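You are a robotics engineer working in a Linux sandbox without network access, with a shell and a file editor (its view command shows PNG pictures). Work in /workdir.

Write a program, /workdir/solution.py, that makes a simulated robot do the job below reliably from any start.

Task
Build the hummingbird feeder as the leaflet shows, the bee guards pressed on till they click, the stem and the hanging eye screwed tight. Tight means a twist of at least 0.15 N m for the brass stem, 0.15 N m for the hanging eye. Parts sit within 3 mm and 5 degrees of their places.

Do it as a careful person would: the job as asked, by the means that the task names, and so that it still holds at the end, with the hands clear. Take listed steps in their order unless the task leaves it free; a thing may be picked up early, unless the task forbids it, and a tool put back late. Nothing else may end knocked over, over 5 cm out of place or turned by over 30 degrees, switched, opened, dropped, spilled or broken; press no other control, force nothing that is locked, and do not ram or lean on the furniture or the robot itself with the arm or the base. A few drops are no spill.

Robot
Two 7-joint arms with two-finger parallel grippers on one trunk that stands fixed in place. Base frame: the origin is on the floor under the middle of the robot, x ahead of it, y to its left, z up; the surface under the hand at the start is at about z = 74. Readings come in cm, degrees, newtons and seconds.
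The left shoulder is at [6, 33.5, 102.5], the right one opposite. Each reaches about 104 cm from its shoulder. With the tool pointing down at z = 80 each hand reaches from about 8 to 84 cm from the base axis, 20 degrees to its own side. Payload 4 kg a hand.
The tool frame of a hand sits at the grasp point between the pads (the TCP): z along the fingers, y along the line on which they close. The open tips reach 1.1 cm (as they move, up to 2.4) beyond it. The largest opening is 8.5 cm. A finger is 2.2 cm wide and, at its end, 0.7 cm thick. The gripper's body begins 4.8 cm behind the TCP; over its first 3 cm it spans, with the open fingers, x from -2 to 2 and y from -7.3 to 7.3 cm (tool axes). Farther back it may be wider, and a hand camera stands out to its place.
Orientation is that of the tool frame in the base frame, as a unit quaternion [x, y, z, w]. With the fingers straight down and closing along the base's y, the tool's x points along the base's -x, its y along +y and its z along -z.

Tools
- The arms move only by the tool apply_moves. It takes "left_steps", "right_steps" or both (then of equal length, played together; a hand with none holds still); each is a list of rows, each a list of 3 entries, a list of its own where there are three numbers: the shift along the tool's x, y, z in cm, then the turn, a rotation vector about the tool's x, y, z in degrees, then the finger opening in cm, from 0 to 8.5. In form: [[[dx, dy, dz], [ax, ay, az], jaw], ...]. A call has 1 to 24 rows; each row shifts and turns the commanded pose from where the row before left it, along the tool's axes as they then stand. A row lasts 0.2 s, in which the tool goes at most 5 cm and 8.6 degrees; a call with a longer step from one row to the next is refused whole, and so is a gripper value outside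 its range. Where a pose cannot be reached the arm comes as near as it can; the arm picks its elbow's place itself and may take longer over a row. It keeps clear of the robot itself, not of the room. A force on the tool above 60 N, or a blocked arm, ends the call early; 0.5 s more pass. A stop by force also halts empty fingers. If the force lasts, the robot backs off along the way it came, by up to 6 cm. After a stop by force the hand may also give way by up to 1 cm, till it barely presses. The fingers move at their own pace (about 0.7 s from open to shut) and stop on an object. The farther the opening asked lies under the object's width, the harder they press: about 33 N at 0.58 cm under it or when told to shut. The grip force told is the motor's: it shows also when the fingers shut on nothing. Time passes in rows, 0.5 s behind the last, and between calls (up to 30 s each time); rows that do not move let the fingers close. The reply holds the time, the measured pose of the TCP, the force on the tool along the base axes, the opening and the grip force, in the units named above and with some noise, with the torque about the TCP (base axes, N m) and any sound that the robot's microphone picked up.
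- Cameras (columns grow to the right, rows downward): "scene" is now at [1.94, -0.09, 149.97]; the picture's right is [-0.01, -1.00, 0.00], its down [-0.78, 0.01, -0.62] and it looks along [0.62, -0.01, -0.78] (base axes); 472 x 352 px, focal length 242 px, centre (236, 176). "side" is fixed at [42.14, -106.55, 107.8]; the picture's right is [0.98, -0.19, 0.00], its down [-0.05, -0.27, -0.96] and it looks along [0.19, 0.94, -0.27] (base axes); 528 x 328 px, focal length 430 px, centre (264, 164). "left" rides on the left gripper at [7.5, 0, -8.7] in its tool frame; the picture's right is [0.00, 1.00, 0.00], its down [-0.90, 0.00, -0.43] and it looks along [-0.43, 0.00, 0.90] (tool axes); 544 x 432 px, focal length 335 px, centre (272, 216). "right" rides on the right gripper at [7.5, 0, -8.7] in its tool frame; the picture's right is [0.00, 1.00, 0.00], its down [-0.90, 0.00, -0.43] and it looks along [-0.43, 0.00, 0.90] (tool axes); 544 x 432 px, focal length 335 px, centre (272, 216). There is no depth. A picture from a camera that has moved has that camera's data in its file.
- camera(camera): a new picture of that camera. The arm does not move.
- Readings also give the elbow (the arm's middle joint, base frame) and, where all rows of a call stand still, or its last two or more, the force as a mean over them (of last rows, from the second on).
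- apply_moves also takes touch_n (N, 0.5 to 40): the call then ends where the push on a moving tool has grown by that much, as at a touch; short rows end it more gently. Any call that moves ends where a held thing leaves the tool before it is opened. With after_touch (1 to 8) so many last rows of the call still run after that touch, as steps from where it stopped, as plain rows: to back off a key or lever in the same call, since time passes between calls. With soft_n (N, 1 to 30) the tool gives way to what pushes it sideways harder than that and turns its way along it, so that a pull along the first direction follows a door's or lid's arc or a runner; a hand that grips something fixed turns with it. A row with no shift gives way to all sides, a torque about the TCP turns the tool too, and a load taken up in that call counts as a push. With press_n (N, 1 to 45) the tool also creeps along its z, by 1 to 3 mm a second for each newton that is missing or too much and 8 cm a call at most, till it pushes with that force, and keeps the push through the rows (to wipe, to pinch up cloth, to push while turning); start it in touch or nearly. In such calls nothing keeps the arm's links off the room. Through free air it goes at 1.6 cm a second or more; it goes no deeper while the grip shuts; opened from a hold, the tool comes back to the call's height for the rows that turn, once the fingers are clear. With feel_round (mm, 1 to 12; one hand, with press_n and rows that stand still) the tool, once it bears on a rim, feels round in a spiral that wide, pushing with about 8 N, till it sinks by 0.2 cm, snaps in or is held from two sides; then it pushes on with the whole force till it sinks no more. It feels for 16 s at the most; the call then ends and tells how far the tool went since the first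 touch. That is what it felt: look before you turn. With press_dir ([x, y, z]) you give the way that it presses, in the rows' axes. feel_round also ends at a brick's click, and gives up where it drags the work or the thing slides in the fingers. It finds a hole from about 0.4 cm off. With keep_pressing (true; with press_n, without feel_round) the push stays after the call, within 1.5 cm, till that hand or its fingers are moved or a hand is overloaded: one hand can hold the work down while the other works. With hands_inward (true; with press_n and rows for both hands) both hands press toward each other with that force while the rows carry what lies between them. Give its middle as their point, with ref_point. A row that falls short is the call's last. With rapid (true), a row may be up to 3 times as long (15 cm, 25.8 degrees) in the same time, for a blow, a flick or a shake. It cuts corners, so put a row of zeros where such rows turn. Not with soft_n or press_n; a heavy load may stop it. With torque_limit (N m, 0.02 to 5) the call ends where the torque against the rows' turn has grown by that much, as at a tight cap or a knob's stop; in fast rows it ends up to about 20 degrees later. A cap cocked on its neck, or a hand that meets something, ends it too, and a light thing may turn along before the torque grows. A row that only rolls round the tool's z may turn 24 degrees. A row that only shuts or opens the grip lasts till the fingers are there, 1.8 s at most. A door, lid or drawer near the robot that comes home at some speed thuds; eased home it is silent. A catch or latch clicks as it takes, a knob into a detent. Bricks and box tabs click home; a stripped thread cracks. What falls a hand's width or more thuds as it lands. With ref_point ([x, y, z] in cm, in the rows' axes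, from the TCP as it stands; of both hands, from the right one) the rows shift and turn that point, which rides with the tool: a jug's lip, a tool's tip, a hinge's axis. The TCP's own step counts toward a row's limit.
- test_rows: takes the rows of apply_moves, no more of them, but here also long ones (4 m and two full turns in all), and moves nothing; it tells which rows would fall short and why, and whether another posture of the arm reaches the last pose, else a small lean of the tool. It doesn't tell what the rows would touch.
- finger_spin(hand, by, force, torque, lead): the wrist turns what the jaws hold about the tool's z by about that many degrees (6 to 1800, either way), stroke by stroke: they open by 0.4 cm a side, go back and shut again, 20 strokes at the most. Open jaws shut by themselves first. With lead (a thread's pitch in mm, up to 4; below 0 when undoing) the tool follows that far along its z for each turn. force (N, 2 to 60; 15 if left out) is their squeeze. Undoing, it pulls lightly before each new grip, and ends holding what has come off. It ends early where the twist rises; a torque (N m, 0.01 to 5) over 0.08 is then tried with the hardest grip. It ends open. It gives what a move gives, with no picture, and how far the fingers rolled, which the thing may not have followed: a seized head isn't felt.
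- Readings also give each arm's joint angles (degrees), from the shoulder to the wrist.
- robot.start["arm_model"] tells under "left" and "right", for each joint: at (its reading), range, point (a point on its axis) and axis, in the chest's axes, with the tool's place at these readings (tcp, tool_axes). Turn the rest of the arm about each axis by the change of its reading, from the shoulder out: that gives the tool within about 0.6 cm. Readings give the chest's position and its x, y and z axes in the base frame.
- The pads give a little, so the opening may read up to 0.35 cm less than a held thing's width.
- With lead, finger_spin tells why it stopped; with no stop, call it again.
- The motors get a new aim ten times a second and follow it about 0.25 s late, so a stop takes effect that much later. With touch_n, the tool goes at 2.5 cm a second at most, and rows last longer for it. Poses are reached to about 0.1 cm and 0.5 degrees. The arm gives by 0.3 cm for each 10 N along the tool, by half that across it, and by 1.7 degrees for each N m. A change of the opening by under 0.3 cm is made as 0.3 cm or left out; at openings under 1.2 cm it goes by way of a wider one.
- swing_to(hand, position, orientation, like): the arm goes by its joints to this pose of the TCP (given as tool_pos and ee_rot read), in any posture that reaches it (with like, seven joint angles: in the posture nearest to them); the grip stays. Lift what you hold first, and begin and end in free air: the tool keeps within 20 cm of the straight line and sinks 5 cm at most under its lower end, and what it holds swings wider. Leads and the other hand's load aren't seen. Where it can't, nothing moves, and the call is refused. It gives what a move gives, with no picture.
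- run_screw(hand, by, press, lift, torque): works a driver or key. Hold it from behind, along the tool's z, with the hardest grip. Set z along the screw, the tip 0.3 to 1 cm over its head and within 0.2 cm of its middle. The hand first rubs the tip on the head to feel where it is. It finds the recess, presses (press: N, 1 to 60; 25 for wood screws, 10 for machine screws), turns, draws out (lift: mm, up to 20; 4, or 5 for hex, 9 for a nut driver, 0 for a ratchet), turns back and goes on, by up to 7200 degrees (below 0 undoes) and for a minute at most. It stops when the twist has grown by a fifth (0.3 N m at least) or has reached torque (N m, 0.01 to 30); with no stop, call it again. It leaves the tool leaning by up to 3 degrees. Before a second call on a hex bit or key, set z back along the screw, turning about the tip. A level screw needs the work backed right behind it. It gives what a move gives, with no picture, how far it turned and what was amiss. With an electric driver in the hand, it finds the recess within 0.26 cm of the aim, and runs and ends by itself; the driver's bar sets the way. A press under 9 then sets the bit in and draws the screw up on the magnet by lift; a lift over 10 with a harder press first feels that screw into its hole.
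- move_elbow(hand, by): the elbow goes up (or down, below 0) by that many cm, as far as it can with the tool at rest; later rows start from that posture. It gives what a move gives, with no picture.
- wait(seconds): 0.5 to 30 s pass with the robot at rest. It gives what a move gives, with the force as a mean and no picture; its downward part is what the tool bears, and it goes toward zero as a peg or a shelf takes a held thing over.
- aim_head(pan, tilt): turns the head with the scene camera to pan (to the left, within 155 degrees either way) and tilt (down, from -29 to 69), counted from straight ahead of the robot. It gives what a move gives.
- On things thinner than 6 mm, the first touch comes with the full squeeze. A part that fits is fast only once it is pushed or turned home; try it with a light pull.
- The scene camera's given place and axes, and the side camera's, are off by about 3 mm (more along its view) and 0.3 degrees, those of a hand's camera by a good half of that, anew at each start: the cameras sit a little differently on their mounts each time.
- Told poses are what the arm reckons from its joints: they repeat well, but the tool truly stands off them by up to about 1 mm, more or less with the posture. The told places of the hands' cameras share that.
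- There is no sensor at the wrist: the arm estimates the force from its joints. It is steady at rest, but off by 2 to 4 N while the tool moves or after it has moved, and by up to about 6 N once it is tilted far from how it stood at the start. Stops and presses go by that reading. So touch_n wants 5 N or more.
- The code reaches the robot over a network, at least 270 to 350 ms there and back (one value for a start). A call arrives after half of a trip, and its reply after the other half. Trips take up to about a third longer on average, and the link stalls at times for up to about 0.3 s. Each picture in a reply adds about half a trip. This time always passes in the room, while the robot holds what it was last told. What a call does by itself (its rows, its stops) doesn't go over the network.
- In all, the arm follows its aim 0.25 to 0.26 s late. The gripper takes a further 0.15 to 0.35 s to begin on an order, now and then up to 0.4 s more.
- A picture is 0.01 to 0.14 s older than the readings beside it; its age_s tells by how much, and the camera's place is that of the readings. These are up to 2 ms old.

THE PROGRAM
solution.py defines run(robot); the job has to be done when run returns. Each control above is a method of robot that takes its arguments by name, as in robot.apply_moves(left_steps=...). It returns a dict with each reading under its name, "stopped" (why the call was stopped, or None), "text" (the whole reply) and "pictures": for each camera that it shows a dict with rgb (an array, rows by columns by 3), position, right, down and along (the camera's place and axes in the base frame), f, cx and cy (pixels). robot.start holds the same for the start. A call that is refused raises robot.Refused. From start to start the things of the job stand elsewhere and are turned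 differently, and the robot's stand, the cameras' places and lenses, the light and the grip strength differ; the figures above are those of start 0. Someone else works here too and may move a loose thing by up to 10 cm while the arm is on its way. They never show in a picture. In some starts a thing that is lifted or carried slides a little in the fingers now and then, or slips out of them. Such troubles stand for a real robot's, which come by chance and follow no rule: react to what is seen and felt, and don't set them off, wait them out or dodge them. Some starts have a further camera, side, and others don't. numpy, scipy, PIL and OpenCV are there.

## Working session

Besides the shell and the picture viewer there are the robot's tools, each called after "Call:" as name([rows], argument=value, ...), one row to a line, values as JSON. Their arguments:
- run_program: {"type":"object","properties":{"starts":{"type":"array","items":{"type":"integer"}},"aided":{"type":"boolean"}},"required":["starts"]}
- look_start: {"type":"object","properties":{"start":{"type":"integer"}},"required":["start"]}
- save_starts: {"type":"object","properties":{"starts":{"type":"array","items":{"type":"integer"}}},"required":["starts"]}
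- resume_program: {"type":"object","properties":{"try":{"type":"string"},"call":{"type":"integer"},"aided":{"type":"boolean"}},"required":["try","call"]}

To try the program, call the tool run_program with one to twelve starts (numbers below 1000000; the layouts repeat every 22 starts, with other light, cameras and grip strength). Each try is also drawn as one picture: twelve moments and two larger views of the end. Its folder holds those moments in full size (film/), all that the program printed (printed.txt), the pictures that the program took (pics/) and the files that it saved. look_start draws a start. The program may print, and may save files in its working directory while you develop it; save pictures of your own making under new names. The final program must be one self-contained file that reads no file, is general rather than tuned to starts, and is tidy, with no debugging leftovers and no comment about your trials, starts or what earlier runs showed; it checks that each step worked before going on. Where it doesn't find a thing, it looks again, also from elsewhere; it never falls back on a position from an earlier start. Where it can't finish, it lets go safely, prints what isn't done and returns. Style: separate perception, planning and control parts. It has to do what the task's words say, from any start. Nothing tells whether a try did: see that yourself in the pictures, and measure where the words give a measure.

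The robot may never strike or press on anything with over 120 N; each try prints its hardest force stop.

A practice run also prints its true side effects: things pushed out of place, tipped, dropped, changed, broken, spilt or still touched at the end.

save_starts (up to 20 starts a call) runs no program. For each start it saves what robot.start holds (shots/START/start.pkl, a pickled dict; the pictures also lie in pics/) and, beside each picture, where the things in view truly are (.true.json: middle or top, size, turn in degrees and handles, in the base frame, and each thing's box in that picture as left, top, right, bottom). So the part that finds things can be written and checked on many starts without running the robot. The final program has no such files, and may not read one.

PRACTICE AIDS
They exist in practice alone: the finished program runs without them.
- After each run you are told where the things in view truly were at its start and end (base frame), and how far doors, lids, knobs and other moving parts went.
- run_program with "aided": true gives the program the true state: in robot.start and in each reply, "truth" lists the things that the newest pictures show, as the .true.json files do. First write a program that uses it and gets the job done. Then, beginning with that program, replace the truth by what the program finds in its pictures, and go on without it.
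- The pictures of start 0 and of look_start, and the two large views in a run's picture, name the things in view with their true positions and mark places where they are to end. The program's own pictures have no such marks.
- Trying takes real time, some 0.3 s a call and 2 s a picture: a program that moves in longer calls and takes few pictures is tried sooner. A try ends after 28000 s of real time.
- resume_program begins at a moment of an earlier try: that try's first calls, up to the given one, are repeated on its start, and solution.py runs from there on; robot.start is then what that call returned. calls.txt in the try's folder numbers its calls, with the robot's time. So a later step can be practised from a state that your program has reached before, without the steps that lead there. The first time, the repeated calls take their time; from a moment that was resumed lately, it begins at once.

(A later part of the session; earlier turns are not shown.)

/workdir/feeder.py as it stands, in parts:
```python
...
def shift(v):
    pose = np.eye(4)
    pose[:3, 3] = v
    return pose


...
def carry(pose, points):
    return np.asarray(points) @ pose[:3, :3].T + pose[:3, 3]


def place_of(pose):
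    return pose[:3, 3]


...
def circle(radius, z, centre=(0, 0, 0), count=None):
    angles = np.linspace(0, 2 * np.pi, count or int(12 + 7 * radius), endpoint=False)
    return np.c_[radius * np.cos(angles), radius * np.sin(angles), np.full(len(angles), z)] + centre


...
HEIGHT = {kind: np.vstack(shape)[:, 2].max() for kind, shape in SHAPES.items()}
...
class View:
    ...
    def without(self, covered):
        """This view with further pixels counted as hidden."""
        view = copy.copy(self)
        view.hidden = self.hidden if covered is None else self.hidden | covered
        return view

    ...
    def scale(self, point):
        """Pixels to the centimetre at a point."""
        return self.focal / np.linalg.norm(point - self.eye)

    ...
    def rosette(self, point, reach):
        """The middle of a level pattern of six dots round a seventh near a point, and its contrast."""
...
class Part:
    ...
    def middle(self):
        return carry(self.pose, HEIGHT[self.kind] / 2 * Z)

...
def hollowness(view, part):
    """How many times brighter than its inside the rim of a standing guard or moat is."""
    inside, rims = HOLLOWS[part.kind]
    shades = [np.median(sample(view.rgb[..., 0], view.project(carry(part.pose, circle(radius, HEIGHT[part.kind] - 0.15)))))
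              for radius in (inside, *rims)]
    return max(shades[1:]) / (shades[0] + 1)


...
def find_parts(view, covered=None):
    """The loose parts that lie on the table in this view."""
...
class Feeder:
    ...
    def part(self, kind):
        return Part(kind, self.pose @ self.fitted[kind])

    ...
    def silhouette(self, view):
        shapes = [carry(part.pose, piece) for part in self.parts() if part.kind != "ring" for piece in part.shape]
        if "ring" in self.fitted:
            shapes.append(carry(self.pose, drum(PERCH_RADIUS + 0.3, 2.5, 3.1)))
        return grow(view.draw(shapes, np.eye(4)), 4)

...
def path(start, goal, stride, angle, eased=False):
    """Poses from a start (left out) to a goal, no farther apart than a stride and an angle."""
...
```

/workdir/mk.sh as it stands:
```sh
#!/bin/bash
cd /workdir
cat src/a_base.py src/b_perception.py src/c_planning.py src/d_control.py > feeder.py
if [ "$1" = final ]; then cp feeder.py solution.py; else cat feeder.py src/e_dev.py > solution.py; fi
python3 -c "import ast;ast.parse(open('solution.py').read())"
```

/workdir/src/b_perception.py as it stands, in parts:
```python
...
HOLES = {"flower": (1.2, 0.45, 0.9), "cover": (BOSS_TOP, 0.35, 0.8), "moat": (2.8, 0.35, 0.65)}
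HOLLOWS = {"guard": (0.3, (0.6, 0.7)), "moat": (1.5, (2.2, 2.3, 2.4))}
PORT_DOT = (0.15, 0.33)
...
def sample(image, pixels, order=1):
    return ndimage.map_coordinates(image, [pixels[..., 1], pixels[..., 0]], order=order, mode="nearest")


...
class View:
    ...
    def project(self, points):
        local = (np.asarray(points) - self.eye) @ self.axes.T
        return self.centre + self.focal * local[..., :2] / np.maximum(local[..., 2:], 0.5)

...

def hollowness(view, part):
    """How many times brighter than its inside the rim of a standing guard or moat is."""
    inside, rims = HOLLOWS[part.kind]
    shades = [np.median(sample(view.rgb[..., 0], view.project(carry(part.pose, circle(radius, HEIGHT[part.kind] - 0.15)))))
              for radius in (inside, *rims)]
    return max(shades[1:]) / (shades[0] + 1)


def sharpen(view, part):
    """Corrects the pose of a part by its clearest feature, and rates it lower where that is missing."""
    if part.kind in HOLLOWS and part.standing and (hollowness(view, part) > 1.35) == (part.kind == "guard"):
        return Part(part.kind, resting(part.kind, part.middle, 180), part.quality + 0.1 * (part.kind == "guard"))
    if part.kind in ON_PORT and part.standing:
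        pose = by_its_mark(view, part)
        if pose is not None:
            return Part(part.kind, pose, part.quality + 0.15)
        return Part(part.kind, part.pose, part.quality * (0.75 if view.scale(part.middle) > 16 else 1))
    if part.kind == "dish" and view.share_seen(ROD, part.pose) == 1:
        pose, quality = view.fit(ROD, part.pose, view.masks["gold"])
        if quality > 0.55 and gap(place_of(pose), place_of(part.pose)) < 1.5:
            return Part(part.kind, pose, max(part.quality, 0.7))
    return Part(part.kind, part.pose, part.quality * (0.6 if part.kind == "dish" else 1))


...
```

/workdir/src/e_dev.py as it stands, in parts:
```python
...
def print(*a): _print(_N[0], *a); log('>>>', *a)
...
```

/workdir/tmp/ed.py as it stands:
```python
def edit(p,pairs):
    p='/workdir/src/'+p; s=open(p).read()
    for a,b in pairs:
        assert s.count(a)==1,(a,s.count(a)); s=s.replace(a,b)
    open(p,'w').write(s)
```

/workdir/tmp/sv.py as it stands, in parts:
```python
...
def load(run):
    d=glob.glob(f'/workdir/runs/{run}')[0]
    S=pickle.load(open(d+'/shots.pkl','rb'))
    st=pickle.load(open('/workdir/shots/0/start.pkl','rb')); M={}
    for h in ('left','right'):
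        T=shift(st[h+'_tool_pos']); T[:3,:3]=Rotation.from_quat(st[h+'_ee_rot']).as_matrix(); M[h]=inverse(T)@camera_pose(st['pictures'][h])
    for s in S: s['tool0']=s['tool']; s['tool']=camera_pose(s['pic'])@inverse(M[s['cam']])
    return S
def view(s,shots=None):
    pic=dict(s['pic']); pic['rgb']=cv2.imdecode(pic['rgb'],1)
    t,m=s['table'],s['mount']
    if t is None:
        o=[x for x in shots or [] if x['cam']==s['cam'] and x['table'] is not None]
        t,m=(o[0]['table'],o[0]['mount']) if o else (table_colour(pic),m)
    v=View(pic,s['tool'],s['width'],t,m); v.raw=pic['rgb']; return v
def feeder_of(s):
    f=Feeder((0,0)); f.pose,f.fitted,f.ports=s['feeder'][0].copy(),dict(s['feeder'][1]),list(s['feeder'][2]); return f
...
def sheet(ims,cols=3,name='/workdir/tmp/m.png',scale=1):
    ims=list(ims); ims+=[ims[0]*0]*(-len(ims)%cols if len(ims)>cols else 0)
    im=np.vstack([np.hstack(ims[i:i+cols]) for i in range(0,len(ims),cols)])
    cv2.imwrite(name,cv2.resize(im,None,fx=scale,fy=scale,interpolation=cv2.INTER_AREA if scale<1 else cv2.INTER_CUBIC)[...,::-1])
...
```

```bash
cd /workdir; sed -n 380,700p src/d_control.py; cat src/e_dev.py
```

```text
        arm.move(back, shift(6 * Z) @ back)
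        self.find_feeder()
        self.scene.note(self.look_over(part.middle))

    def retrieve(self, kind):
        """Looks for a lost part on and beside the feeder: on its seat it is entered, from elsewhere it is rescued."""
        views = self.look_round()
        for port in self.feeder.free_ports(kind):
            self.feeder.add(kind, port=port)
            if sum(self.feeder.shows(view, kind, port) for view in views) >= 3:
                self.unfinished = kind, port
                return
            self.feeder.drop(kind, port)
        stray = find_stray(self.scene, views, kind)
        if stray:
            self.rescue(stray)

    def fetch(self, kind):
        """Gets a part into a hand so that it can be fitted, after standing it up or bringing it nearer."""
        self.search(kind)
        parts = self.scene.likeliest(kind)
        if not parts:
            raise Trouble(f"no {NAME[kind]} is to be seen")
        for _ in range(6):
            arm, purpose = self.take(parts)
            if purpose == "fit" and (kind == "dish" or plan_seating(arm, self.scene)):
                return arm
            parts = [self.put_down(arm)]
        raise Trouble(f"no fit grip on the {NAME[kind]}")

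    # ---- fitting

    def place_dish(self):
        """Clears a site between the arms and stands the dish on it."""
        self.search("dish")
        for dish in self.scene.known("dish")[:1]:
            self.site, in_the_way = plan_site(self.scene, dish)
            for part in in_the_way:
                self.put_down(self.take([part])[0])
            if gap(self.site, dish.middle) > 1:
                self.put_down(self.fetch("dish"), self.site)
        self.scene.note(self.look_over(self.site))
        for dish in self.scene.known("dish"):
            if gap(self.site, dish.middle) < 2:
                self.scene.remove(dish)
                self.scene.feeder = Feeder(dish.middle)
                return
        raise Trouble("the dish isn't on its site")

    def line_up(self, arm):
        """Brings the held part near its seat and sights both; gives the seated tool pose and the port."""
        load = arm.load
        for _ in range(3):
            plan = plan_seating(arm, self.scene)
            if plan is None:
                break
            seated, port = plan
            self.travel(arm, plan_hover(arm, self.scene, seated, self.feeder.marks(port)))
            view = arm.look()
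            if has_slid(view, arm.held):
                raise Trouble(f"the {NAME[load.kind]} has slid in the fingers")
            view = view.behind(arm.held)
            if not self.feeder.follow(view):
                raise Trouble("the feeder isn't where it was")
            target = self.feeder.place if port is None else self.feeder.port_place(view, port)
            miss = (target - place_of(seated @ load.pose)) * [1, 1, 0]
            if np.linalg.norm(miss) < 1:
                return shift(miss) @ seated, port
        raise Trouble(f"the {NAME[load.kind]} can't be brought over its place")

    def insert(self, arm, seated):
        """Lowers the held part till it rests; where it catches on the way in, it is felt into place."""
        kind = arm.load.kind
        rest = shift(SHORT_OF_SEAT.get(kind, 0) * Z) @ seated
        entry = shift((ENTRY[kind] - SEAT[kind] + 0.6) * Z) @ seated
        arm.move(at_height(entry, max(arm.pose[2, 3], entry[2, 3])), entry)
        for _ in range(2):
            arm.settle(entry)
            arm.feel(shift(-(0.5 if kind in THREAD_TRAVEL else 0.25) * Z) @ rest, 11, 0.15)
            if arm.pose[2, 3] > rest[2, 3] + 0.3:
                arm.feel_round()
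            if arm.pose[2, 3] < rest[2, 3] + 0.3:
                return
            arm.move(at_height(arm.aim, entry[2, 3]))
        raise Trouble(f"the {NAME[kind]} doesn't go on")

    def put_on(self, kind):
        arm = self.fetch(kind)
        seated, port = self.line_up(arm)
        self.insert(arm, seated)
        self.feeder.add(kind, arm.held.pose, port)
        self.unfinished = kind, port
        if kind in THREAD_TRAVEL:
            arm.load = None
            self.stroke(arm, arm.aim, TURNING_GRIP[kind][1])
        else:
            arm.let_go()
            arm.rise(7)
            self.confirm(kind, port)

    def confirm(self, kind, port):
        """Checks in a picture, and if need be in more, that a part is on its seat."""
        for yaw in (0, 90, -90) if kind in BIG else (None, 90, -90):
            view = self.arm.look() if yaw is None else self.look_over(self.feeder.place, 22, yaw or None)
            if self.feeder.shows(view, kind, port):
                return
        self.feeder.drop(kind, port)
        self.unfinished = None
        raise Trouble(f"the {NAME[kind]} isn't seen on its place")

    def press_home(self, port):
        """Presses a guard down with the shut fingertips, harder each time, till it has clicked."""
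        arm = self.arm
        pose = plan_press(arm, self.scene, port)
        if pose is None:
            raise Trouble("no way to press the bee guard")
        self.travel(arm, shift(1.2 * Z) @ pose, SHUT)
        arm.settle(shift(1.2 * Z) @ pose)
        for force in SNAP_FORCES:
            arm.feel(shift(-(force * GIVE + 0.6) * Z) @ pose, force, 0.11)
            if self.link.clicked:
                break
        home = self.link.clicked or abs(arm.pose[2, 3] - pose[2, 3]) < 0.1
        self.link.clicked = False
        arm.rise(4)
        if not home:
            raise Trouble("the bee guard didn't click")

    def install(self, kind):
        """Puts a part on and makes it fast; after trouble it goes on from where the part is found."""
        if self.unfinished:
            self.confirm(*self.unfinished)
        elif self.scene.missing(kind):
            self.retrieve(kind)
        if not self.unfinished:
            self.put_on(kind)
        if kind == "guard":
            self.press_home(self.unfinished[1])
        elif kind in THREAD_TRAVEL:
            self.screw_down(kind)
            {"stem": self.tighten_stem, "eye": self.tighten_eye}[kind]()
        self.unfinished = None

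    # ---- screwing

    def stroke(self, arm, start, opening):
        """Grips at a pose, gives half a turn under a light push, lets go and turns back."""
        arm.jaw = opening
        turns = [turn(Z, angle, place_of(start)) @ start for angle in np.linspace(0, -180, 22)]
        closing = [start] * 2 if arm.width > opening - 0.5 else []
        poses = closing + [shift(-0.4 * Z * bool(closing)) @ pose for pose in turns] + [turns[-1]] + turns[::-1]
        jaws = ([opening, SHUT] if closing else []) + [SHUT] * (len(turns) + 1) + [opening] * len(turns)
        if arm.play(poses, jaws)["stopped"]:
            raise Trouble("a turn was stopped")

    def turning_pose(self, kind):
        """The pose on the feeder's axis in which the working hand, turned as it is, grips the part on top."""
        return upright(self.feeder.place, TABLE + TURNING_GRIP[kind][0]) @ tool_pose(split(self.arm.aim[None])[1][0])

    def reach_over(self, kind):
        """Brings the open fingers round the stem's collar or the eye's ring, unless they are there."""
        arm = self.arm
        if np.linalg.norm(place_of(arm.pose) - place_of(self.turning_pose(kind))) > 2.5:
            view = self.find_feeder()
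            if kind == "eye":
                self.feeder.find_eye(view)
            arm = self.arm
            pose = plan_turning_grip(arm, self.feeder, kind)
            if pose is None:
                raise Trouble(f"no way to turn the {NAME[kind]}")
            self.travel(arm, shift(5 * Z) @ pose, TURNING_GRIP[kind][1])
            if arm.feel(pose, 9)["stopped"]:
                raise Trouble(f"the fingers met the {NAME[kind]}")
        return arm

    def sight_feeder(self, arm):
        view = arm.look()
        if not self.feeder.follow(view):
            raise Trouble("the feeder isn't to be seen")
        return view

    def screw_down(self, kind):
        """Turns a part down its thread till the whole feeder has turned along with it twice running."""
        arm = self.reach_over(kind)
        dragged = []
        for _ in range(20):
            spin = azimuth(self.feeder.pose[:3, 0])
            self.sight_feeder(arm)
            dragged.append(abs(wrap(azimuth(self.feeder.pose[:3, 0]) - spin, 72)) > 14)
            if len(dragged) > 5 and all(dragged[-2:]):
                return
            self.stroke(arm, self.turning_pose(kind), TURNING_GRIP[kind][1])
        raise Trouble(f"the {NAME[kind]} doesn't come down on its thread")

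    def hold_down(self, arm):
        """Has the other hand press the cover down with its shut fingertips, while this one looks on."""
        holder = self.other(arm)
        if not self.feeder.find_ports(self.sight_feeder(arm)):
            raise Trouble("the cover's ports aren't to be seen")
        pose = plan_hold(holder, arm, self.scene)
        if pose is None:
            raise Trouble("no way to hold the feeder")
        self.travel(holder, pose @ shift(-12 * Z), SHUT)
        holder.settle(shift(2.5 * Z) @ pose)
        holder.feel(shift(-0.6 * Z) @ pose, 6)
        if abs(holder.pose[2, 3] - pose[2, 3]) > 0.5:
            raise Trouble("the holding fingers didn't meet the cover")
        holder.feel(shift(-HOLD_FORCE * GIVE * Z) @ holder.aim, 1.5 * HOLD_FORCE)
        self.feeder.follow(arm.look())

    def wrench(self, arm, kind, swing, opening):
        """Grips, swings about the feeder's axis and lets go; tells whether the twist was enough."""
        arm.grip(SHUT)
        arm.play(self.arc(arm, swing, 2.7), torque_limit=0.6)
        twist = arm.twist_released(opening)
        print(f"The {NAME[kind]} took a twist of {twist:.2f} N m.")
        return twist >= TIGHT[kind]

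    def arc(self, arm, swing, step):
        count = int(np.ceil(abs(swing) / step))
        return [turn(Z, -swing * (row + 1) / count, self.feeder.place) @ arm.aim for row in range(count)]

    def back_off(self, arm, height):
        arm.rise(height)
        holder = self.other(arm)
        holder.rise(3)
        holder.move(holder.aim @ shift(-10 * Z))

    def tighten_stem(self):
        """Tightens the stem by its nut; the fingers slip over its corners, so swings of different length are tried."""
        arm = self.arm
        arm.move(at_height(arm.aim, TABLE + 21))
        self.hold_down(arm)
        swings = (42, 51, 60, 33, 46, 55)
        start = plan_nut_grip(arm, self.other(arm), self.scene, max(swings))
        if start is None:
            raise Trouble("no way to grip the stem's nut")
        self.travel(arm, shift(12 * Z) @ start, NUT_OPENING)
        arm.settle(shift(3 * Z) @ start)
        arm.feel(start, 10)
        verdicts = []
        for swing in swings:
            verdicts.append(self.wrench(arm, "stem", swing, NUT_OPENING))
            if len(verdicts) > 1 and any(verdicts):
                return self.back_off(arm, 12)
            arm.play(self.arc(arm, wrap(azimuth(arm.aim[:3, 1]) - azimuth(start[:3, 1])), 7))
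        raise Trouble("the brass stem isn't tight")

    def tighten_eye(self):
        arm = self.reach_over("eye")
        self.hold_down(arm)
        for swing in (28, 17, 17, 17, 17, 17):
            arm.settle(self.turning_pose("eye"))
            if self.wrench(arm, "eye", swing, TURNING_GRIP["eye"][1]):
                return self.back_off(arm, 5)
        raise Trouble("the hanging eye isn't tight")

    # ---- the whole

    def free_hand(self, arm):
        """Puts down what a hand holds, or else opens it a little and draws it up."""
        if arm.load:
            self.put_down(arm)
        elif arm.pose[2, 3] < TABLE + 22:
            arm.grip(max(arm.jaw, min(arm.width + 1.5, OPEN)))
            with suppress(Trouble):
                arm.rise(8)

    def withdraw(self):
        """Takes both hands home, empty; a part for which no place is found is lowered where it is."""
        for arm in (self.arm, self.other(self.arm)):
            with suppress(Trouble):
                self.free_hand(arm)
            with suppress(Trouble):
                if arm.load:
                    arm.feel(shift(-lowest(arm.pose, arm.boxes) * Z) @ arm.aim, 7)
                    arm.let_go()
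                    arm.rise(10)
                self.park(arm)

    def recover(self):
        """Empties the hands, draws them clear, and looks again at what may have changed."""
        for arm in (self.arm, self.other(self.arm)):
            self.free_hand(arm)
        self.scene.note(self.look_over(place_of(self.arm.pose)))
        if self.feeder:
            self.find_feeder()

    def attempt(self, step, *arguments):
        for number in range(8):
            try:
                if number:
                    self.recover()
                return step(*arguments)
            except Trouble as trouble:
                print(f"Trouble: {trouble}.")
                last = trouble
        raise last

    def steps(self):
        yield "the nectar dish set in place", self.place_dish, ()
        for kind in ("ring", "cover", "stem", *5 * ["flower"], *5 * ["guard"], "moat", "eye"):
            way = "screwed tight" if kind in THREAD_TRAVEL else "pressed on" if kind == "guard" else "put on"
            yield f"{NAME[kind]} {way}", self.install, (kind,)

    def build(self):
        left = list(self.steps())
        try:
            self.first_look()
            while left:
                self.attempt(left[0][1], *left[0][2])
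                left.pop(0)
            print("The feeder is built.")
        except Trouble:
            print("Not done: " + ", ".join(step[0] for step in left) + ".")
        self.withdraw()


def run(robot):
    Job(robot).build()


# ---- development only
import pickle, sys, time, traceback
np.set_printoptions(suppress=True, precision=2, linewidth=200)
_LOG = open("log.txt", "w"); _SHOTS = []; _N = [0]; _JOB = []
_KIND = {'nectar dish':'dish','perch ring':'ring','feeder cover':'cover','flower':'flower','bee guard':'guard','ant moat':'moat','brass stem':'stem','hanging eye':'eye'}
_print = print
def log(*a): _print(*a, file=_LOG, flush=True)
def print(*a): _print(_N[0], *a); log('>>>', *a)
def _stack():
    f = sys._getframe(2); names = []
    while f:
        n = f.f_code.co_name
        if n not in ('call', 'play', 'wrapped', 'attempt', 'build', 'run', '<module>', 'picture', '<listcomp>', '_call') and 'self' in f.f_locals and isinstance(f.f_locals['self'], (Job, Arm)): names.append(n)
        f = f.f_back
    return '.'.join(names[::-1])
_call0 = Link.call
def _call(self, name, **k):
    _N[0] += 1
    try: r = _call0(self, name, **k)
    except Trouble as t: log(_N[0], _stack(), name, 'REFUSED', t); _N[0] -= 1; raise
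    R = self.readings
    if name == 'camera':
        h = k['camera']; arm = _JOB[0].arms.get(h)
        pic = dict(r['pictures'][h]); pic['rgb'] = cv2.imencode('.png', pic['rgb'])[1]
        _SHOTS.append(dict(n=_N[0], tag=_stack(), cam=h, pic=pic, truth=r.get('truth'), tool=arm.pose, width=arm.width, table=arm.table, mount=arm.mount_error,
                           load=arm.load and (arm.load.kind, arm.load.pose), feeder=_JOB[0].feeder and (_JOB[0].feeder.pose.copy(), dict(_JOB[0].feeder.fitted), list(_JOB[0].feeder.ports))))
        log(_N[0], _stack(), 'shot', len(_SHOTS) - 1)
    else:
        h = k.get('hand') or ('left' if 'left_steps' in k else 'right' if 'right_steps' in k else _JOB[0].arm.hand)
        arm = _JOB[0].arms[h]; lean, yaw = split(arm.pose[None])
        extra = ' | '.join(l[:70] for l in r['text'].split('\n') if l and not l.startswith(('left_', 'right_', 'chest', 'head pan', 'time')) and 'joints allow' not in l)
        log(_N[0], _stack(), f"{R['time']:.0f}s", h[0], len(k.get(h + '_steps', ())), place_of(arm.pose), f'y{yaw[0]:.0f} l{np.degrees(np.linalg.norm(lean)):.1f}', 'w', arm.width, 'F', np.round(arm.reading('wrist_force')).astype(int), 'M', arm.reading('moment')[2], 'q', np.round(arm.joints).astype(int), extra)
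    return r
Link.call = _call
def _truth(kind, p):
    T = [t for t in (_JOB[0].link.readings.get('truth') or []) if _KIND.get(t['name']) == kind]
    if not T: return ''
    t = min(T, key=lambda t: gap(t['centre'], p)); return f"true {t['centre']} yaw {t['yaw']} tilt {t['tilt']} err {(np.asarray(p) - t['centre'])[:2]}"
def _trace(owner, name, show):
    f = globals()[name] if owner is None else getattr(owner, name)
    def wrapped(*a, **k):
        t = time.process_time(); r = f(*a, **k); text = show(r, *a)
        if text is not None: log('     ', name, f'({time.process_time() - t:.1f})', text)
        return r
    if owner is None: globals()[name] = wrapped
    else: setattr(owner, name, wrapped)
def _p(part): return f'{part.kind} {part.middle} t{tilt_of(part.pose):.0f} q{part.quality:.2f} {_truth(part.kind, part.middle)}'
def _t(pose):
    if pose is None: return 'None'
    lean, yaw = split(pose[None]); return f'{place_of(pose)} y{yaw[0]:.0f} l{np.degrees(np.linalg.norm(lean)):.0f}'
_trace(Job, 'sight', lambda r, *a: _p(r))
_trace(Job, 'first_look', lambda r, j: f'{[a.mount_error for a in j.arms.values()]} foreign {len(j.scene.foreign)}\n' + '\n'.join('         ' + _p(p) for p in j.scene.loose))
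_trace(None, "plan_grasp", lambda r, arms, part, s: f'{part.kind} ' + (f'{r.hand} {r.purpose} {r.cost:.1f} {_t(r.pose)}' if r else 'None'))
_trace(None, 'plan_site', lambda r, *a: f'{r[0]} {[p.kind for p in r[1]]}')
_trace(None, 'plan_seating', lambda r, *a: f'{_t(r[0])} port {r[1]}' if r else 'None')
for _n in ('plan_put_down', 'plan_hold', 'plan_nut_grip'): _trace(None, _n, lambda r, *a: _t(r))
_trace(None, 'measure_held', lambda r, v, part: 'None' if r is None else f'shift {place_of(r) - place_of(part.pose)} ' + _p(Part(part.kind, r)))
_trace(Feeder, 'follow', lambda r, f, v: f"{r} {f.place[:2]} spin {azimuth(f.pose[:3, 0]):.1f} {_truth('dish', f.place)}")
_trace(Feeder, 'centre_on_brass', lambda r, f, *a: None if r else 'no')
_trace(Feeder, 'find_ports', lambda r, f, v: f"{r} spin {azimuth(f.pose[:3, 0]):.1f} {_truth('cover', f.place)}")
_trace(Feeder, 'port_place', lambda r, f, v, port: f"{r} off {r - f.seat('cover', port)[:3, 3] - PORT_TOP * Z}")
_trace(Feeder, 'shows', lambda r, f, v, kind, port: f"{kind} {r} {_truth(kind, place_of(f.seat(kind, port)))}")
def run(robot):
    job = Job(robot); _JOB.append(job); t = time.time()
    try: job.build()
    except Exception: log(traceback.format_exc()); _print(traceback.format_exc()[-700:])
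    finally:
        pickle.dump(_SHOTS, open('shots.pkl', 'wb')); _print(f"{_N[0]} calls, {job.link.readings['time']:.0f} s robot, {time.time() - t:.0f} s real")
_trace(None, 'find_stray', lambda r, *a: 'None' if r is None else _p(r) + f' bottom {r.bottom:.2f}')
_trace(None, 'plan_push', lambda r, *a: 'None' if r is None else f'{r[0]} {_t(r[1])} {r[2]}')
# practice only: let go of parts on purpose, or aim beside the seat, to exercise the recoveries
_DROP, _AIM_OFF = 0.33, 0.25
_RNG = []; _ARMED = []; _DONE = {}
def _rng():
    if not _RNG: _RNG.append(np.random.RandomState(int(abs(_JOB[0].link.robot.start['left_tool_pos'][0] * 1000 + _JOB[0].link.robot.start['pictures']['left']['rgb'].sum())) % 2**31))
    return _RNG[0]
_line_up0, _play0 = Job.line_up, Arm.play
def _line_up(self, arm):
    key = (arm.load.kind, self.feeder.count(arm.load.kind))
    if key not in _DONE and _rng().rand() < _DROP: _ARMED.append(1)
    _DONE[key] = 1
    try: seated, port = _line_up0(self, arm)
    finally: _ARMED.clear()
    if arm.load.kind in ON_PORT and _rng().rand() < 0.4: seated = shift(_AIM_OFF * heading(_rng().rand() * 360)) @ seated; log('      aim off')
    return seated, port
def _play(self, poses, jaws=None, **options):
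    if _ARMED and self.load and not options:
        near = [i for i, p in enumerate(poses) if gap(place_of(p @ self.load.pose), _JOB[0].feeder.place) < 11 + RADIUS[self.load.kind]]
        if near:
            i = _rng().choice(near); _ARMED.clear(); load, self.load = self.load, None
            poses = list(poses[:i + 1]) + [poses[i]] * 2; j = max(0, i - 2)
            _play0(self, poses, [SHUT] * j + [load.release + 1] * (len(poses) - j)); self.grip(SHUT)
            log('      DROPPED', load.kind, 'from', place_of(poses[i] @ load.pose), 'feeder', _JOB[0].feeder.place)
            raise Trouble(f'TEST drop of the {load.kind}')
    return _play0(self, poses, jaws, **options)
Job.line_up, Arm.play = _line_up, _play
```

```bash
cd /workdir; cat tmp/sv.py; cat tmp/rp.py; cat tmp/ed.py; cat tmp/tr.sh tmp/lg.sh; cat tmp/mockall.sh; ls runs | tail -20; ls tmp | head -100; df -h . | tail -1
```

```text
"""usage: sv.py run_dir idx [idx...] -> tmp/m.png"""
import sys,pickle,glob; sys.path[:0]=['/workdir','/workdir/tmp']
from feeder import *
np.set_printoptions(suppress=True,precision=2,linewidth=200)
def load(run):
    d=glob.glob(f'/workdir/runs/{run}')[0]
    S=pickle.load(open(d+'/shots.pkl','rb'))
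    st=pickle.load(open('/workdir/shots/0/start.pkl','rb')); M={}
    for h in ('left','right'):
        T=shift(st[h+'_tool_pos']); T[:3,:3]=Rotation.from_quat(st[h+'_ee_rot']).as_matrix(); M[h]=inverse(T)@camera_pose(st['pictures'][h])
    for s in S: s['tool0']=s['tool']; s['tool']=camera_pose(s['pic'])@inverse(M[s['cam']])
    return S
def view(s,shots=None):
    pic=dict(s['pic']); pic['rgb']=cv2.imdecode(pic['rgb'],1)
    t,m=s['table'],s['mount']
    if t is None:
        o=[x for x in shots or [] if x['cam']==s['cam'] and x['table'] is not None]
        t,m=(o[0]['table'],o[0]['mount']) if o else (table_colour(pic),m)
    v=View(pic,s['tool'],s['width'],t,m); v.raw=pic['rgb']; return v
def feeder_of(s):
    f=Feeder((0,0)); f.pose,f.fitted,f.ports=s['feeder'][0].copy(),dict(s['feeder'][1]),list(s['feeder'][2]); return f
def held_of(s): return Part(s['load'][0],s['tool']@s['load'][1])
def outline(im,v,part,col):
    m=v.draw(part.shape,part.pose).astype(np.uint8); im[(m>0)&~(cv2.erode(m,np.ones((3,3)))>0)]=col
def render(s,shots,over=True):
    v=view(s,shots); im=v.raw.copy()
    if over and s['load']: outline(im,v,held_of(s),(0,255,255))
    cv2.putText(im,f"{s['n']} {s['tag'][-40:]}",(3,12),0,0.42,(255,255,0),1)
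    return im
def sheet(ims,cols=3,name='/workdir/tmp/m.png',scale=1):
    ims=list(ims); ims+=[ims[0]*0]*(-len(ims)%cols if len(ims)>cols else 0)
    im=np.vstack([np.hstack(ims[i:i+cols]) for i in range(0,len(ims),cols)])
    cv2.imwrite(name,cv2.resize(im,None,fx=scale,fy=scale,interpolation=cv2.INTER_AREA if scale<1 else cv2.INTER_CUBIC)[...,::-1])
if __name__=='__main__':
    S=load(sys.argv[1]); idx=list(map(int,sys.argv[2:])); sheet([render(S[i],S) for i in idx],3 if len(idx)!=4 else 2,scale=1 if len(idx)<=4 else 0.8)
"""replay helpers: scene and arm at a given call of a run"""
import sys,re; sys.path[:0]=['/workdir/tmp']
from sv import *
import feeder as F
def joints_at(run,hand,n):
    q=None
    for l in open(glob.glob(f'/workdir/runs/{run}')[0]+'/log.txt'):
        m=re.match(r'(\d+) \S* \d+s (\w) \d+ \[(.*?)\].* w (\S+) .* q \[(.*?)\]',l)
        if m and int(m[1])<=n and m[2]==hand[0]: q=np.array(m[5].split(),float); w=float(m[4]); p=np.array(m[3].split(),float)
    return q,w,p
def job_at(run,n,S=None,verbose=False):
    S=S or load(run); st=pickle.load(open('/workdir/shots/0/start.pkl','rb'))
    class R: start=st
    job=Job(R); sc=job.scene
    for s in S:
        if s['n']>n: break
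        if s['feeder']: sc.feeder=feeder_of(s)
        t=s['tag']
        if t.startswith('first_look') or t.endswith('sight.look') or 'look_over' in t and 'confirm' not in t or 'search' in t:
            v=view(s,S); seen=sc.note(v)
            if verbose: print(s['n'],t,[(p.kind,p.middle[:2].round(1).tolist(),round(tilt_of(p.pose)),round(p.quality,2)) for p in seen])
            if t.startswith('first_look'): sc.chart(v); last=s['n']
            elif not sc.room.any(): sc.finish_chart()
        if t.endswith('pinch.look'):
            c=min(sc.loose,key=lambda p:gap(p.middle,place_of(s['tool']))-10*(p.kind=='ring')*(gap(p.middle,place_of(s['tool']))<11)); sc.loose.remove(c)
    for h,a in job.arms.items():
        q,w,p=joints_at(run,h,n); T=a.chain.forward(q[None])[0][0]; T[:3,3]=p
        job.link.readings.update({h+'_joint angles':q,h+'_width':w,h+'_tool_pos':p,h+'_ee_rot':Rotation.from_matrix(T[:3,:3]).as_quat()}); a.aim=a.pose; a.jaw=w
    return job
def edit(p,pairs):
    p='/workdir/src/'+p; s=open(p).read()
    for a,b in pairs:
        assert s.count(a)==1,(a,s.count(a)); s=s.replace(a,b)
    open(p,'w').write(s)
#!/bin/bash
# usage: tr.sh run  [before] : context of troubles
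grep -n -B${2:-5} ">>> Trouble" /workdir/runs/$1/log.txt | sed 's/stopped in row/stop row/; s/ (\(right\|left\) hand): the force on the tool changed by as mu//; s/   */ /g' | cut -c1-${3:-210}
#!/bin/bash
# usage: lg.sh run from to : log lines of calls from..to
awk -v a=$2 -v b=$3 '/^[0-9]+ /{n=$1} n>=a&&n<=b' /workdir/runs/$1/log.txt | sed 's/stopped in row/stop row/; s/ (\(right\|left\) hand): the force on the tool changed by as mu//; s/   */ /g; s/\[ /[/g; s/fit.fetch.take/f.f.t/; s/ tilt 0//' | cut -c1-${4:-200}
cd /workdir; (timeout 570 python3 tmp/mock.py 0 1 2 3 4 5 6 7 8 9 10 > tmp/o1.txt 2>&1 &  timeout 570 python3 tmp/mock.py 11 12 13 14 15 16 17 18 19 20 21 > tmp/o2.txt 2>&1; wait); cat tmp/o1.txt tmp/o2.txt | sed 's/swing left; //g;s/swing right; //g;s/The feeder is built./OK/' | cut -c1-300
019_start7
019_start8
019_start9
020_start0
021_start0
022_start0
023_start0
023_start1
023_start11
023_start2
024_start0
025_start0
026_start0
026_start1
026_start2
026_start3
026_start4
026_start5
026_start6
026_start7
a.py
data.py
dbg.py
devlib.py
dls.py
e1.py
e2.py
ed.py
gd.py
k.py
kin.py
lay.py
lg.sh
m.png
m2.png
m3.png
mock.py
mockall.sh
mont.py
o1.txt
o2.txt
r1.py
r2.py
rect.py
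rel.py
rp.py
scenes0.png
scenes1.png
showshots.py
src_ctx5
sum.py
sv.py
sw.py
t_cal.py
t_det.py
t_det2.py
t_dim.py
t_home.py
t_pad.py
t_plan.py
tr.sh
/dev/vda        252G  2.8G   79G   4% /
```

```bash
cd /workdir; cat > tmp/t_inv.py <<'E'
import sys; sys.path[:0]=['/workdir/tmp']
from sv import *
import feeder as F
rows=[]
s0=F.sharpen
def sh(view,part):
    if part.kind=='guard' and part.standing and part.quality>0.5:
        top=carry(part.pose,HEIGHT['guard']*Z)
        rows.append((cur[0],cur[1],part.middle[:2].round(1).tolist(),round(view.scale(part.middle),1),round(part.quality,2),round(hollowness(view,part),2),round(view.rosette(top,0.7)[1],3)))
    return s0(view,part)
F.sharpen=sh
for run in sys.argv[1:]:
    S=load(run)
    for i,s in enumerate(S):
        t=s['tag']
        if t.startswith('first_look') or t.endswith('sight.look') or 'search' in t or 'recover' in t:
            cur=(run,i); v=view(s,S)
            if s['feeder']: v=v.without(feeder_of(s).silhouette(v))
            F.find_parts(v)
pickle.dump(rows,open('/workdir/tmp/inv_%s.pkl'%sys.argv[1],'wb'))
E
./mk.sh; (python3 tmp/t_inv.py 026_start4 026_start0 026_start1 026_start2 & python3 tmp/t_inv.py 026_start3 026_start5 026_start6 026_start7; wait)
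python3 - <<'E'
import pickle,glob,numpy as np
R=sum((pickle.load(open(f,'rb')) for f in glob.glob('/workdir/tmp/inv_*.pkl')),[])
print(len(R))
for r in R:
    if r[5]>1.35 and (r[6]<0.13 or r[0]=='026_start4'): print(r)
E
```

```text
319
('026_start4', 69, [51.8, -9.1], np.float64(10.7), np.float64(0.87), np.float32(1.76), np.float64(0.037))
('026_start4', 74, [52.1, -9.0], np.float64(9.8), np.float64(0.87), np.float32(1.69), np.float64(0.036))
('026_start4', 75, [51.9, -9.0], np.float64(10.3), np.float64(0.84), np.float32(1.7), np.float64(0.037))
('026_start4', 76, [51.8, -8.9], np.float64(16.0), np.float64(0.86), np.float32(1.98), np.float64(0.052))
('026_start4', 92, [51.8, -8.6], np.float64(13.8), np.float64(0.72), np.float32(3.55), np.float64(0.117))
('026_start2', 73, [42.3, -38.9], np.float64(14.6), np.float64(0.92), np.float32(1.36), np.float64(-0.01))
```

```bash
cd /workdir; python3 - <<'E'
import pickle,glob,numpy as np
R=sum((pickle.load(open(f,'rb')) for f in glob.glob('/workdir/tmp/inv_*.pkl')),[])
A=np.array([r[3:] for r in R if not (r[0]=='026_start4' and r[1]>=69)],float)
for lo,hi in ((0,11),(11,14),(14,17),(17,22),(22,50)):
    a=A[(A[:,0]>=lo)&(A[:,0]<hi)]
    if len(a): print(lo,hi,len(a),'hollow',np.percentile(a[:,2],[0,10,50,90,100]).round(2),'ros',np.percentile(a[:,3],[0,10,50,90,100]).round(3))
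print([tuple(map(float,r[3:])) for r in R if r[5]>1.45 and r[6]>=0.13])
E
python3 - <<'E'
import sys; sys.path[:0]=['/workdir/tmp']
from sv import *
S=load('026_start4'); ims=[]
for i in (69,76,92):
    v=view(S[i],S); p=v.project([51.8,-8.8,75]).astype(int); im=np.pad(v.raw,((60,60),(60,60),(0,0)))[p[1]+20:p[1]+100,p[0]+20:p[0]+100]; ims.append(im)
sheet(ims,3,scale=4)
E
```

```text
0 11 199 hollow [0.55 0.94 1.   1.12 1.24] ros [-1.    -0.002  0.016  0.095  0.202]
11 14 22 hollow [0.9  0.96 1.02 1.09 1.12] ros [-1.    -1.     0.048  0.182  0.401]
14 17 51 hollow [0.88 0.99 1.16 1.48 1.62] ros [-1.    -0.003  0.236  0.406  0.44 ]
17 22 38 hollow [0.85 1.09 1.2  1.4  2.41] ros [-1.     0.179  0.218  0.392  0.477]
[(18.2, 0.84, 1.5199999809265137, 0.303), (17.4, 0.81, 2.4100000858306885, 0.477), (16.3, 0.86, 1.6200000047683716, 0.432), (14.6, 0.87, 1.4600000381469727, 0.373), (16.6, 0.87, 1.5299999713897705, 0.421), (16.7, 0.89, 1.4800000190734863, 0.431), (16.6, 0.87, 1.5700000524520874, 0.434), (16.6, 0.85, 1.5299999713897705, 0.44), (16.9, 0.88, 1.4800000190734863, 0.399), (16.5, 0.85, 1.4600000381469727, 0.374)]
```

View /workdir/tmp/m.png

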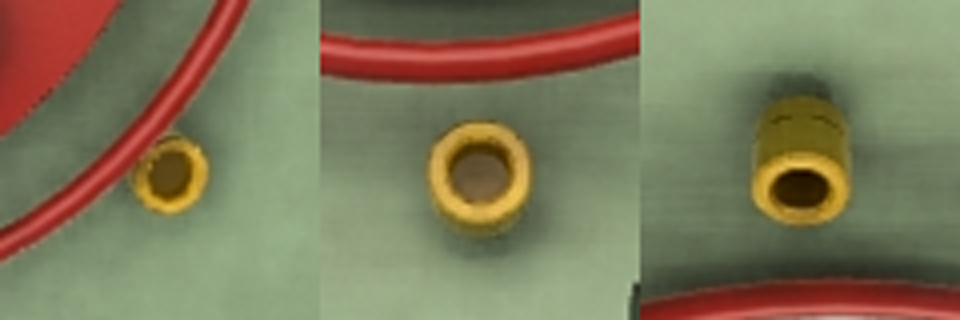

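```bash
cd /workdir; cat > tmp/e3.py <<'E'
import sys; sys.path[:0]=['/workdir/tmp']
from ed import edit
edit('b_perception.py',[
('''HOLLOWS = {"guard": (0.3, (0.6, 0.7)), "moat": (1.5, (2.2, 2.3, 2.4))}''','''HOLLOWS = {"guard": (0.3, (0.6, 0.7), 1.5), "moat": (1.5, (2.2, 2.3, 2.4), 1.3)}'''),
('''def hollowness(view, part):
    """How many times brighter than its inside the rim of a standing guard or moat is."""
    inside, rims = HOLLOWS[part.kind]
    shades = [np.median(sample(view.rgb[..., 0], view.project(carry(part.pose, circle(radius, HEIGHT[part.kind] - 0.15)))))
              for radius in (inside, *rims)]
    return max(shades[1:]) / (shades[0] + 1)
''','''def looks_hollow(view, part):
    """Whether a standing guard or moat is open on top: its rim is much brighter than its inside, which has no dots."""
    inside, rims, ratio = HOLLOWS[part.kind]
    top = part.pose @ shift(HEIGHT[part.kind] * Z)
    shades = [np.median(sample(view.rgb[..., 0], view.project(carry(top, circle(radius, -0.15)))))
              for radius in (inside, *rims)]
    return max(shades[1:]) > ratio * (shades[0] + 1) and (
        part.kind == "moat" or view.rosette(place_of(top), 0.7)[1] < 0.2)
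'''),
('''(hollowness(view, part) > 1.35) == (part.kind == "guard"):''','''looks_hollow(view, part) == (part.kind == "guard"):'''),
])
E
python3 tmp/e3.py && ./mk.sh && bash tmp/mockall.sh
```

```text
0 357 2802 16s [57. -1.] stem:raise40; hold -101/-90; flower:fit15; eye:bring0; eye:raise45; hold -60/-81; OK
1 356 2739 15s [53. -1.] stem:raise40; hold -101/-90; guard:fit15; guard:fit8; eye:bring0; eye:raise45; hold -58/-69; OK
2 357 2783 14s [62.1 -1.2] stem:bring0; stem:raise40; hold -101/-90; guard:fit15; guard:fit15; guard:fit8; guard:fit15; eye:bring0; eye:raise45; hold -60/-81; OK
3 346 2752 13s [46. -3.] cover:fit15; stem:raise40; hold -101/-90; flower:fit8; guard:fit8; moat:fit15; eye:raise45; hold -58/-69; OK; swing left
4 366 2868 12s [49.  1.] stem:raise40; hold -101/-90; flower:fit8; guard:fit15; guard:fit15; eye:bring0; eye:raise45; hold -58/-69; OK; swing left
5 362 2746 12s [50.  5.] cover:fit8; stem:raise40; hold -101/-90; guard:fit15; eye:raise45; hold -58/-69; OK
6 347 2740 14s [45.9  5.1] stem:bring0; stem:raise40; hold -101/-90; guard:fit15; moat:fit15; eye:raise45; hold -58/-69; OK; swing left
7 378 2930 12s [46.  5.] stem:bring19; stem:raise40; hold -101/-90; flower:fit8; flower:fit8; flower:fit15; guard:fit8; moat:fit15; eye:bring0; eye:raise45; hold -58/-69; OK; swing left
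8 354 2779 14s [49.5 -0.9] stem:bring40; stem:raise40; hold -101/-90; flower:fit15; flower:bring32; eye:raise45; hold -58/-69; OK; swing left
9 347 2768 14s [44.  4.] stem:raise40; dish:fit8; cover:fit8; hold -101/-90; guard:fit8; moat:fit15; eye:raise45; hold -58/-69; OK
10 372 2871 15s [48.  0.] stem:raise40; hold 112/90; flower:fit8; flower:bring24; guard:fit15; guard:bring32; eye:raise45; hold 87/87; OK; swing right
11 369 2885 16s [50. -2.] stem:bring0; stem:raise40; hold -101/-90; flower:fit8; moat:fit15; eye:bring15; eye:raise45; hold -58/-69; OK
12 366 2892 15s [49.  2.] dish:fit8; stem:raise40; hold -101/-90; flower:fit8; guard:bring24; moat:fit15; eye:raise45; hold -58/-69; OK; swing left
13 359 2854 11s [49. -2.] stem:raise40; hold -101/-90; flower:fit15; guard:bring24; guard:fit8; eye:raise45; hold -58/-69; OK
14 380 2963 12s [41.  3.] stem:bring0; stem:raise40; hold -100/-78; guard:fit15; guard:fit8; guard:bring24; eye:bring0; eye:raise45; hold -58/-69; OK
15 357 2806 13s [50.  0.] stem:bring15; stem:raise40; hold -101/-90; flower:fit8; flower:fit8; eye:raise45; hold -58/-69; OK
16 365 2795 13s [48. -2.] stem:raise40; hold -101/-90; guard:bring24; eye:raise45; hold -58/-69; OK; swing left
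17 370 2909 15s [45. -1.] added guard; stem:bring0; stem:raise40; hold -101/-90; flower:fit8; flower:bring32; guard:fit15; moat:fit8; eye:raise45; hold -58/-69; OK; swing left
18 364 2779 13s [54.  6.] stem:bring15; stem:raise40; hold -101/-90; flower:fit15; eye:raise45; hold -60/-81; OK
19 378 2919 16s [43.  6.] stem:bring0; stem:raise40; hold -101/-90; flower:fit8; moat:bring24; eye:raise45; hold -58/-69; OK
20 343 2711 12s [46. -6.] stem:bring0; stem:raise40; hold -101/-90; flower:fit8; moat:fit8; eye:raise45; hold -58/-69; OK; swing left
21 369 2859 15s [50.  0.] stem:bring0; stem:raise40; hold -101/-90; flower:fit15; flower:fit8; moat:bring32; eye:raise45; hold -58/-69; OK; swing left
```

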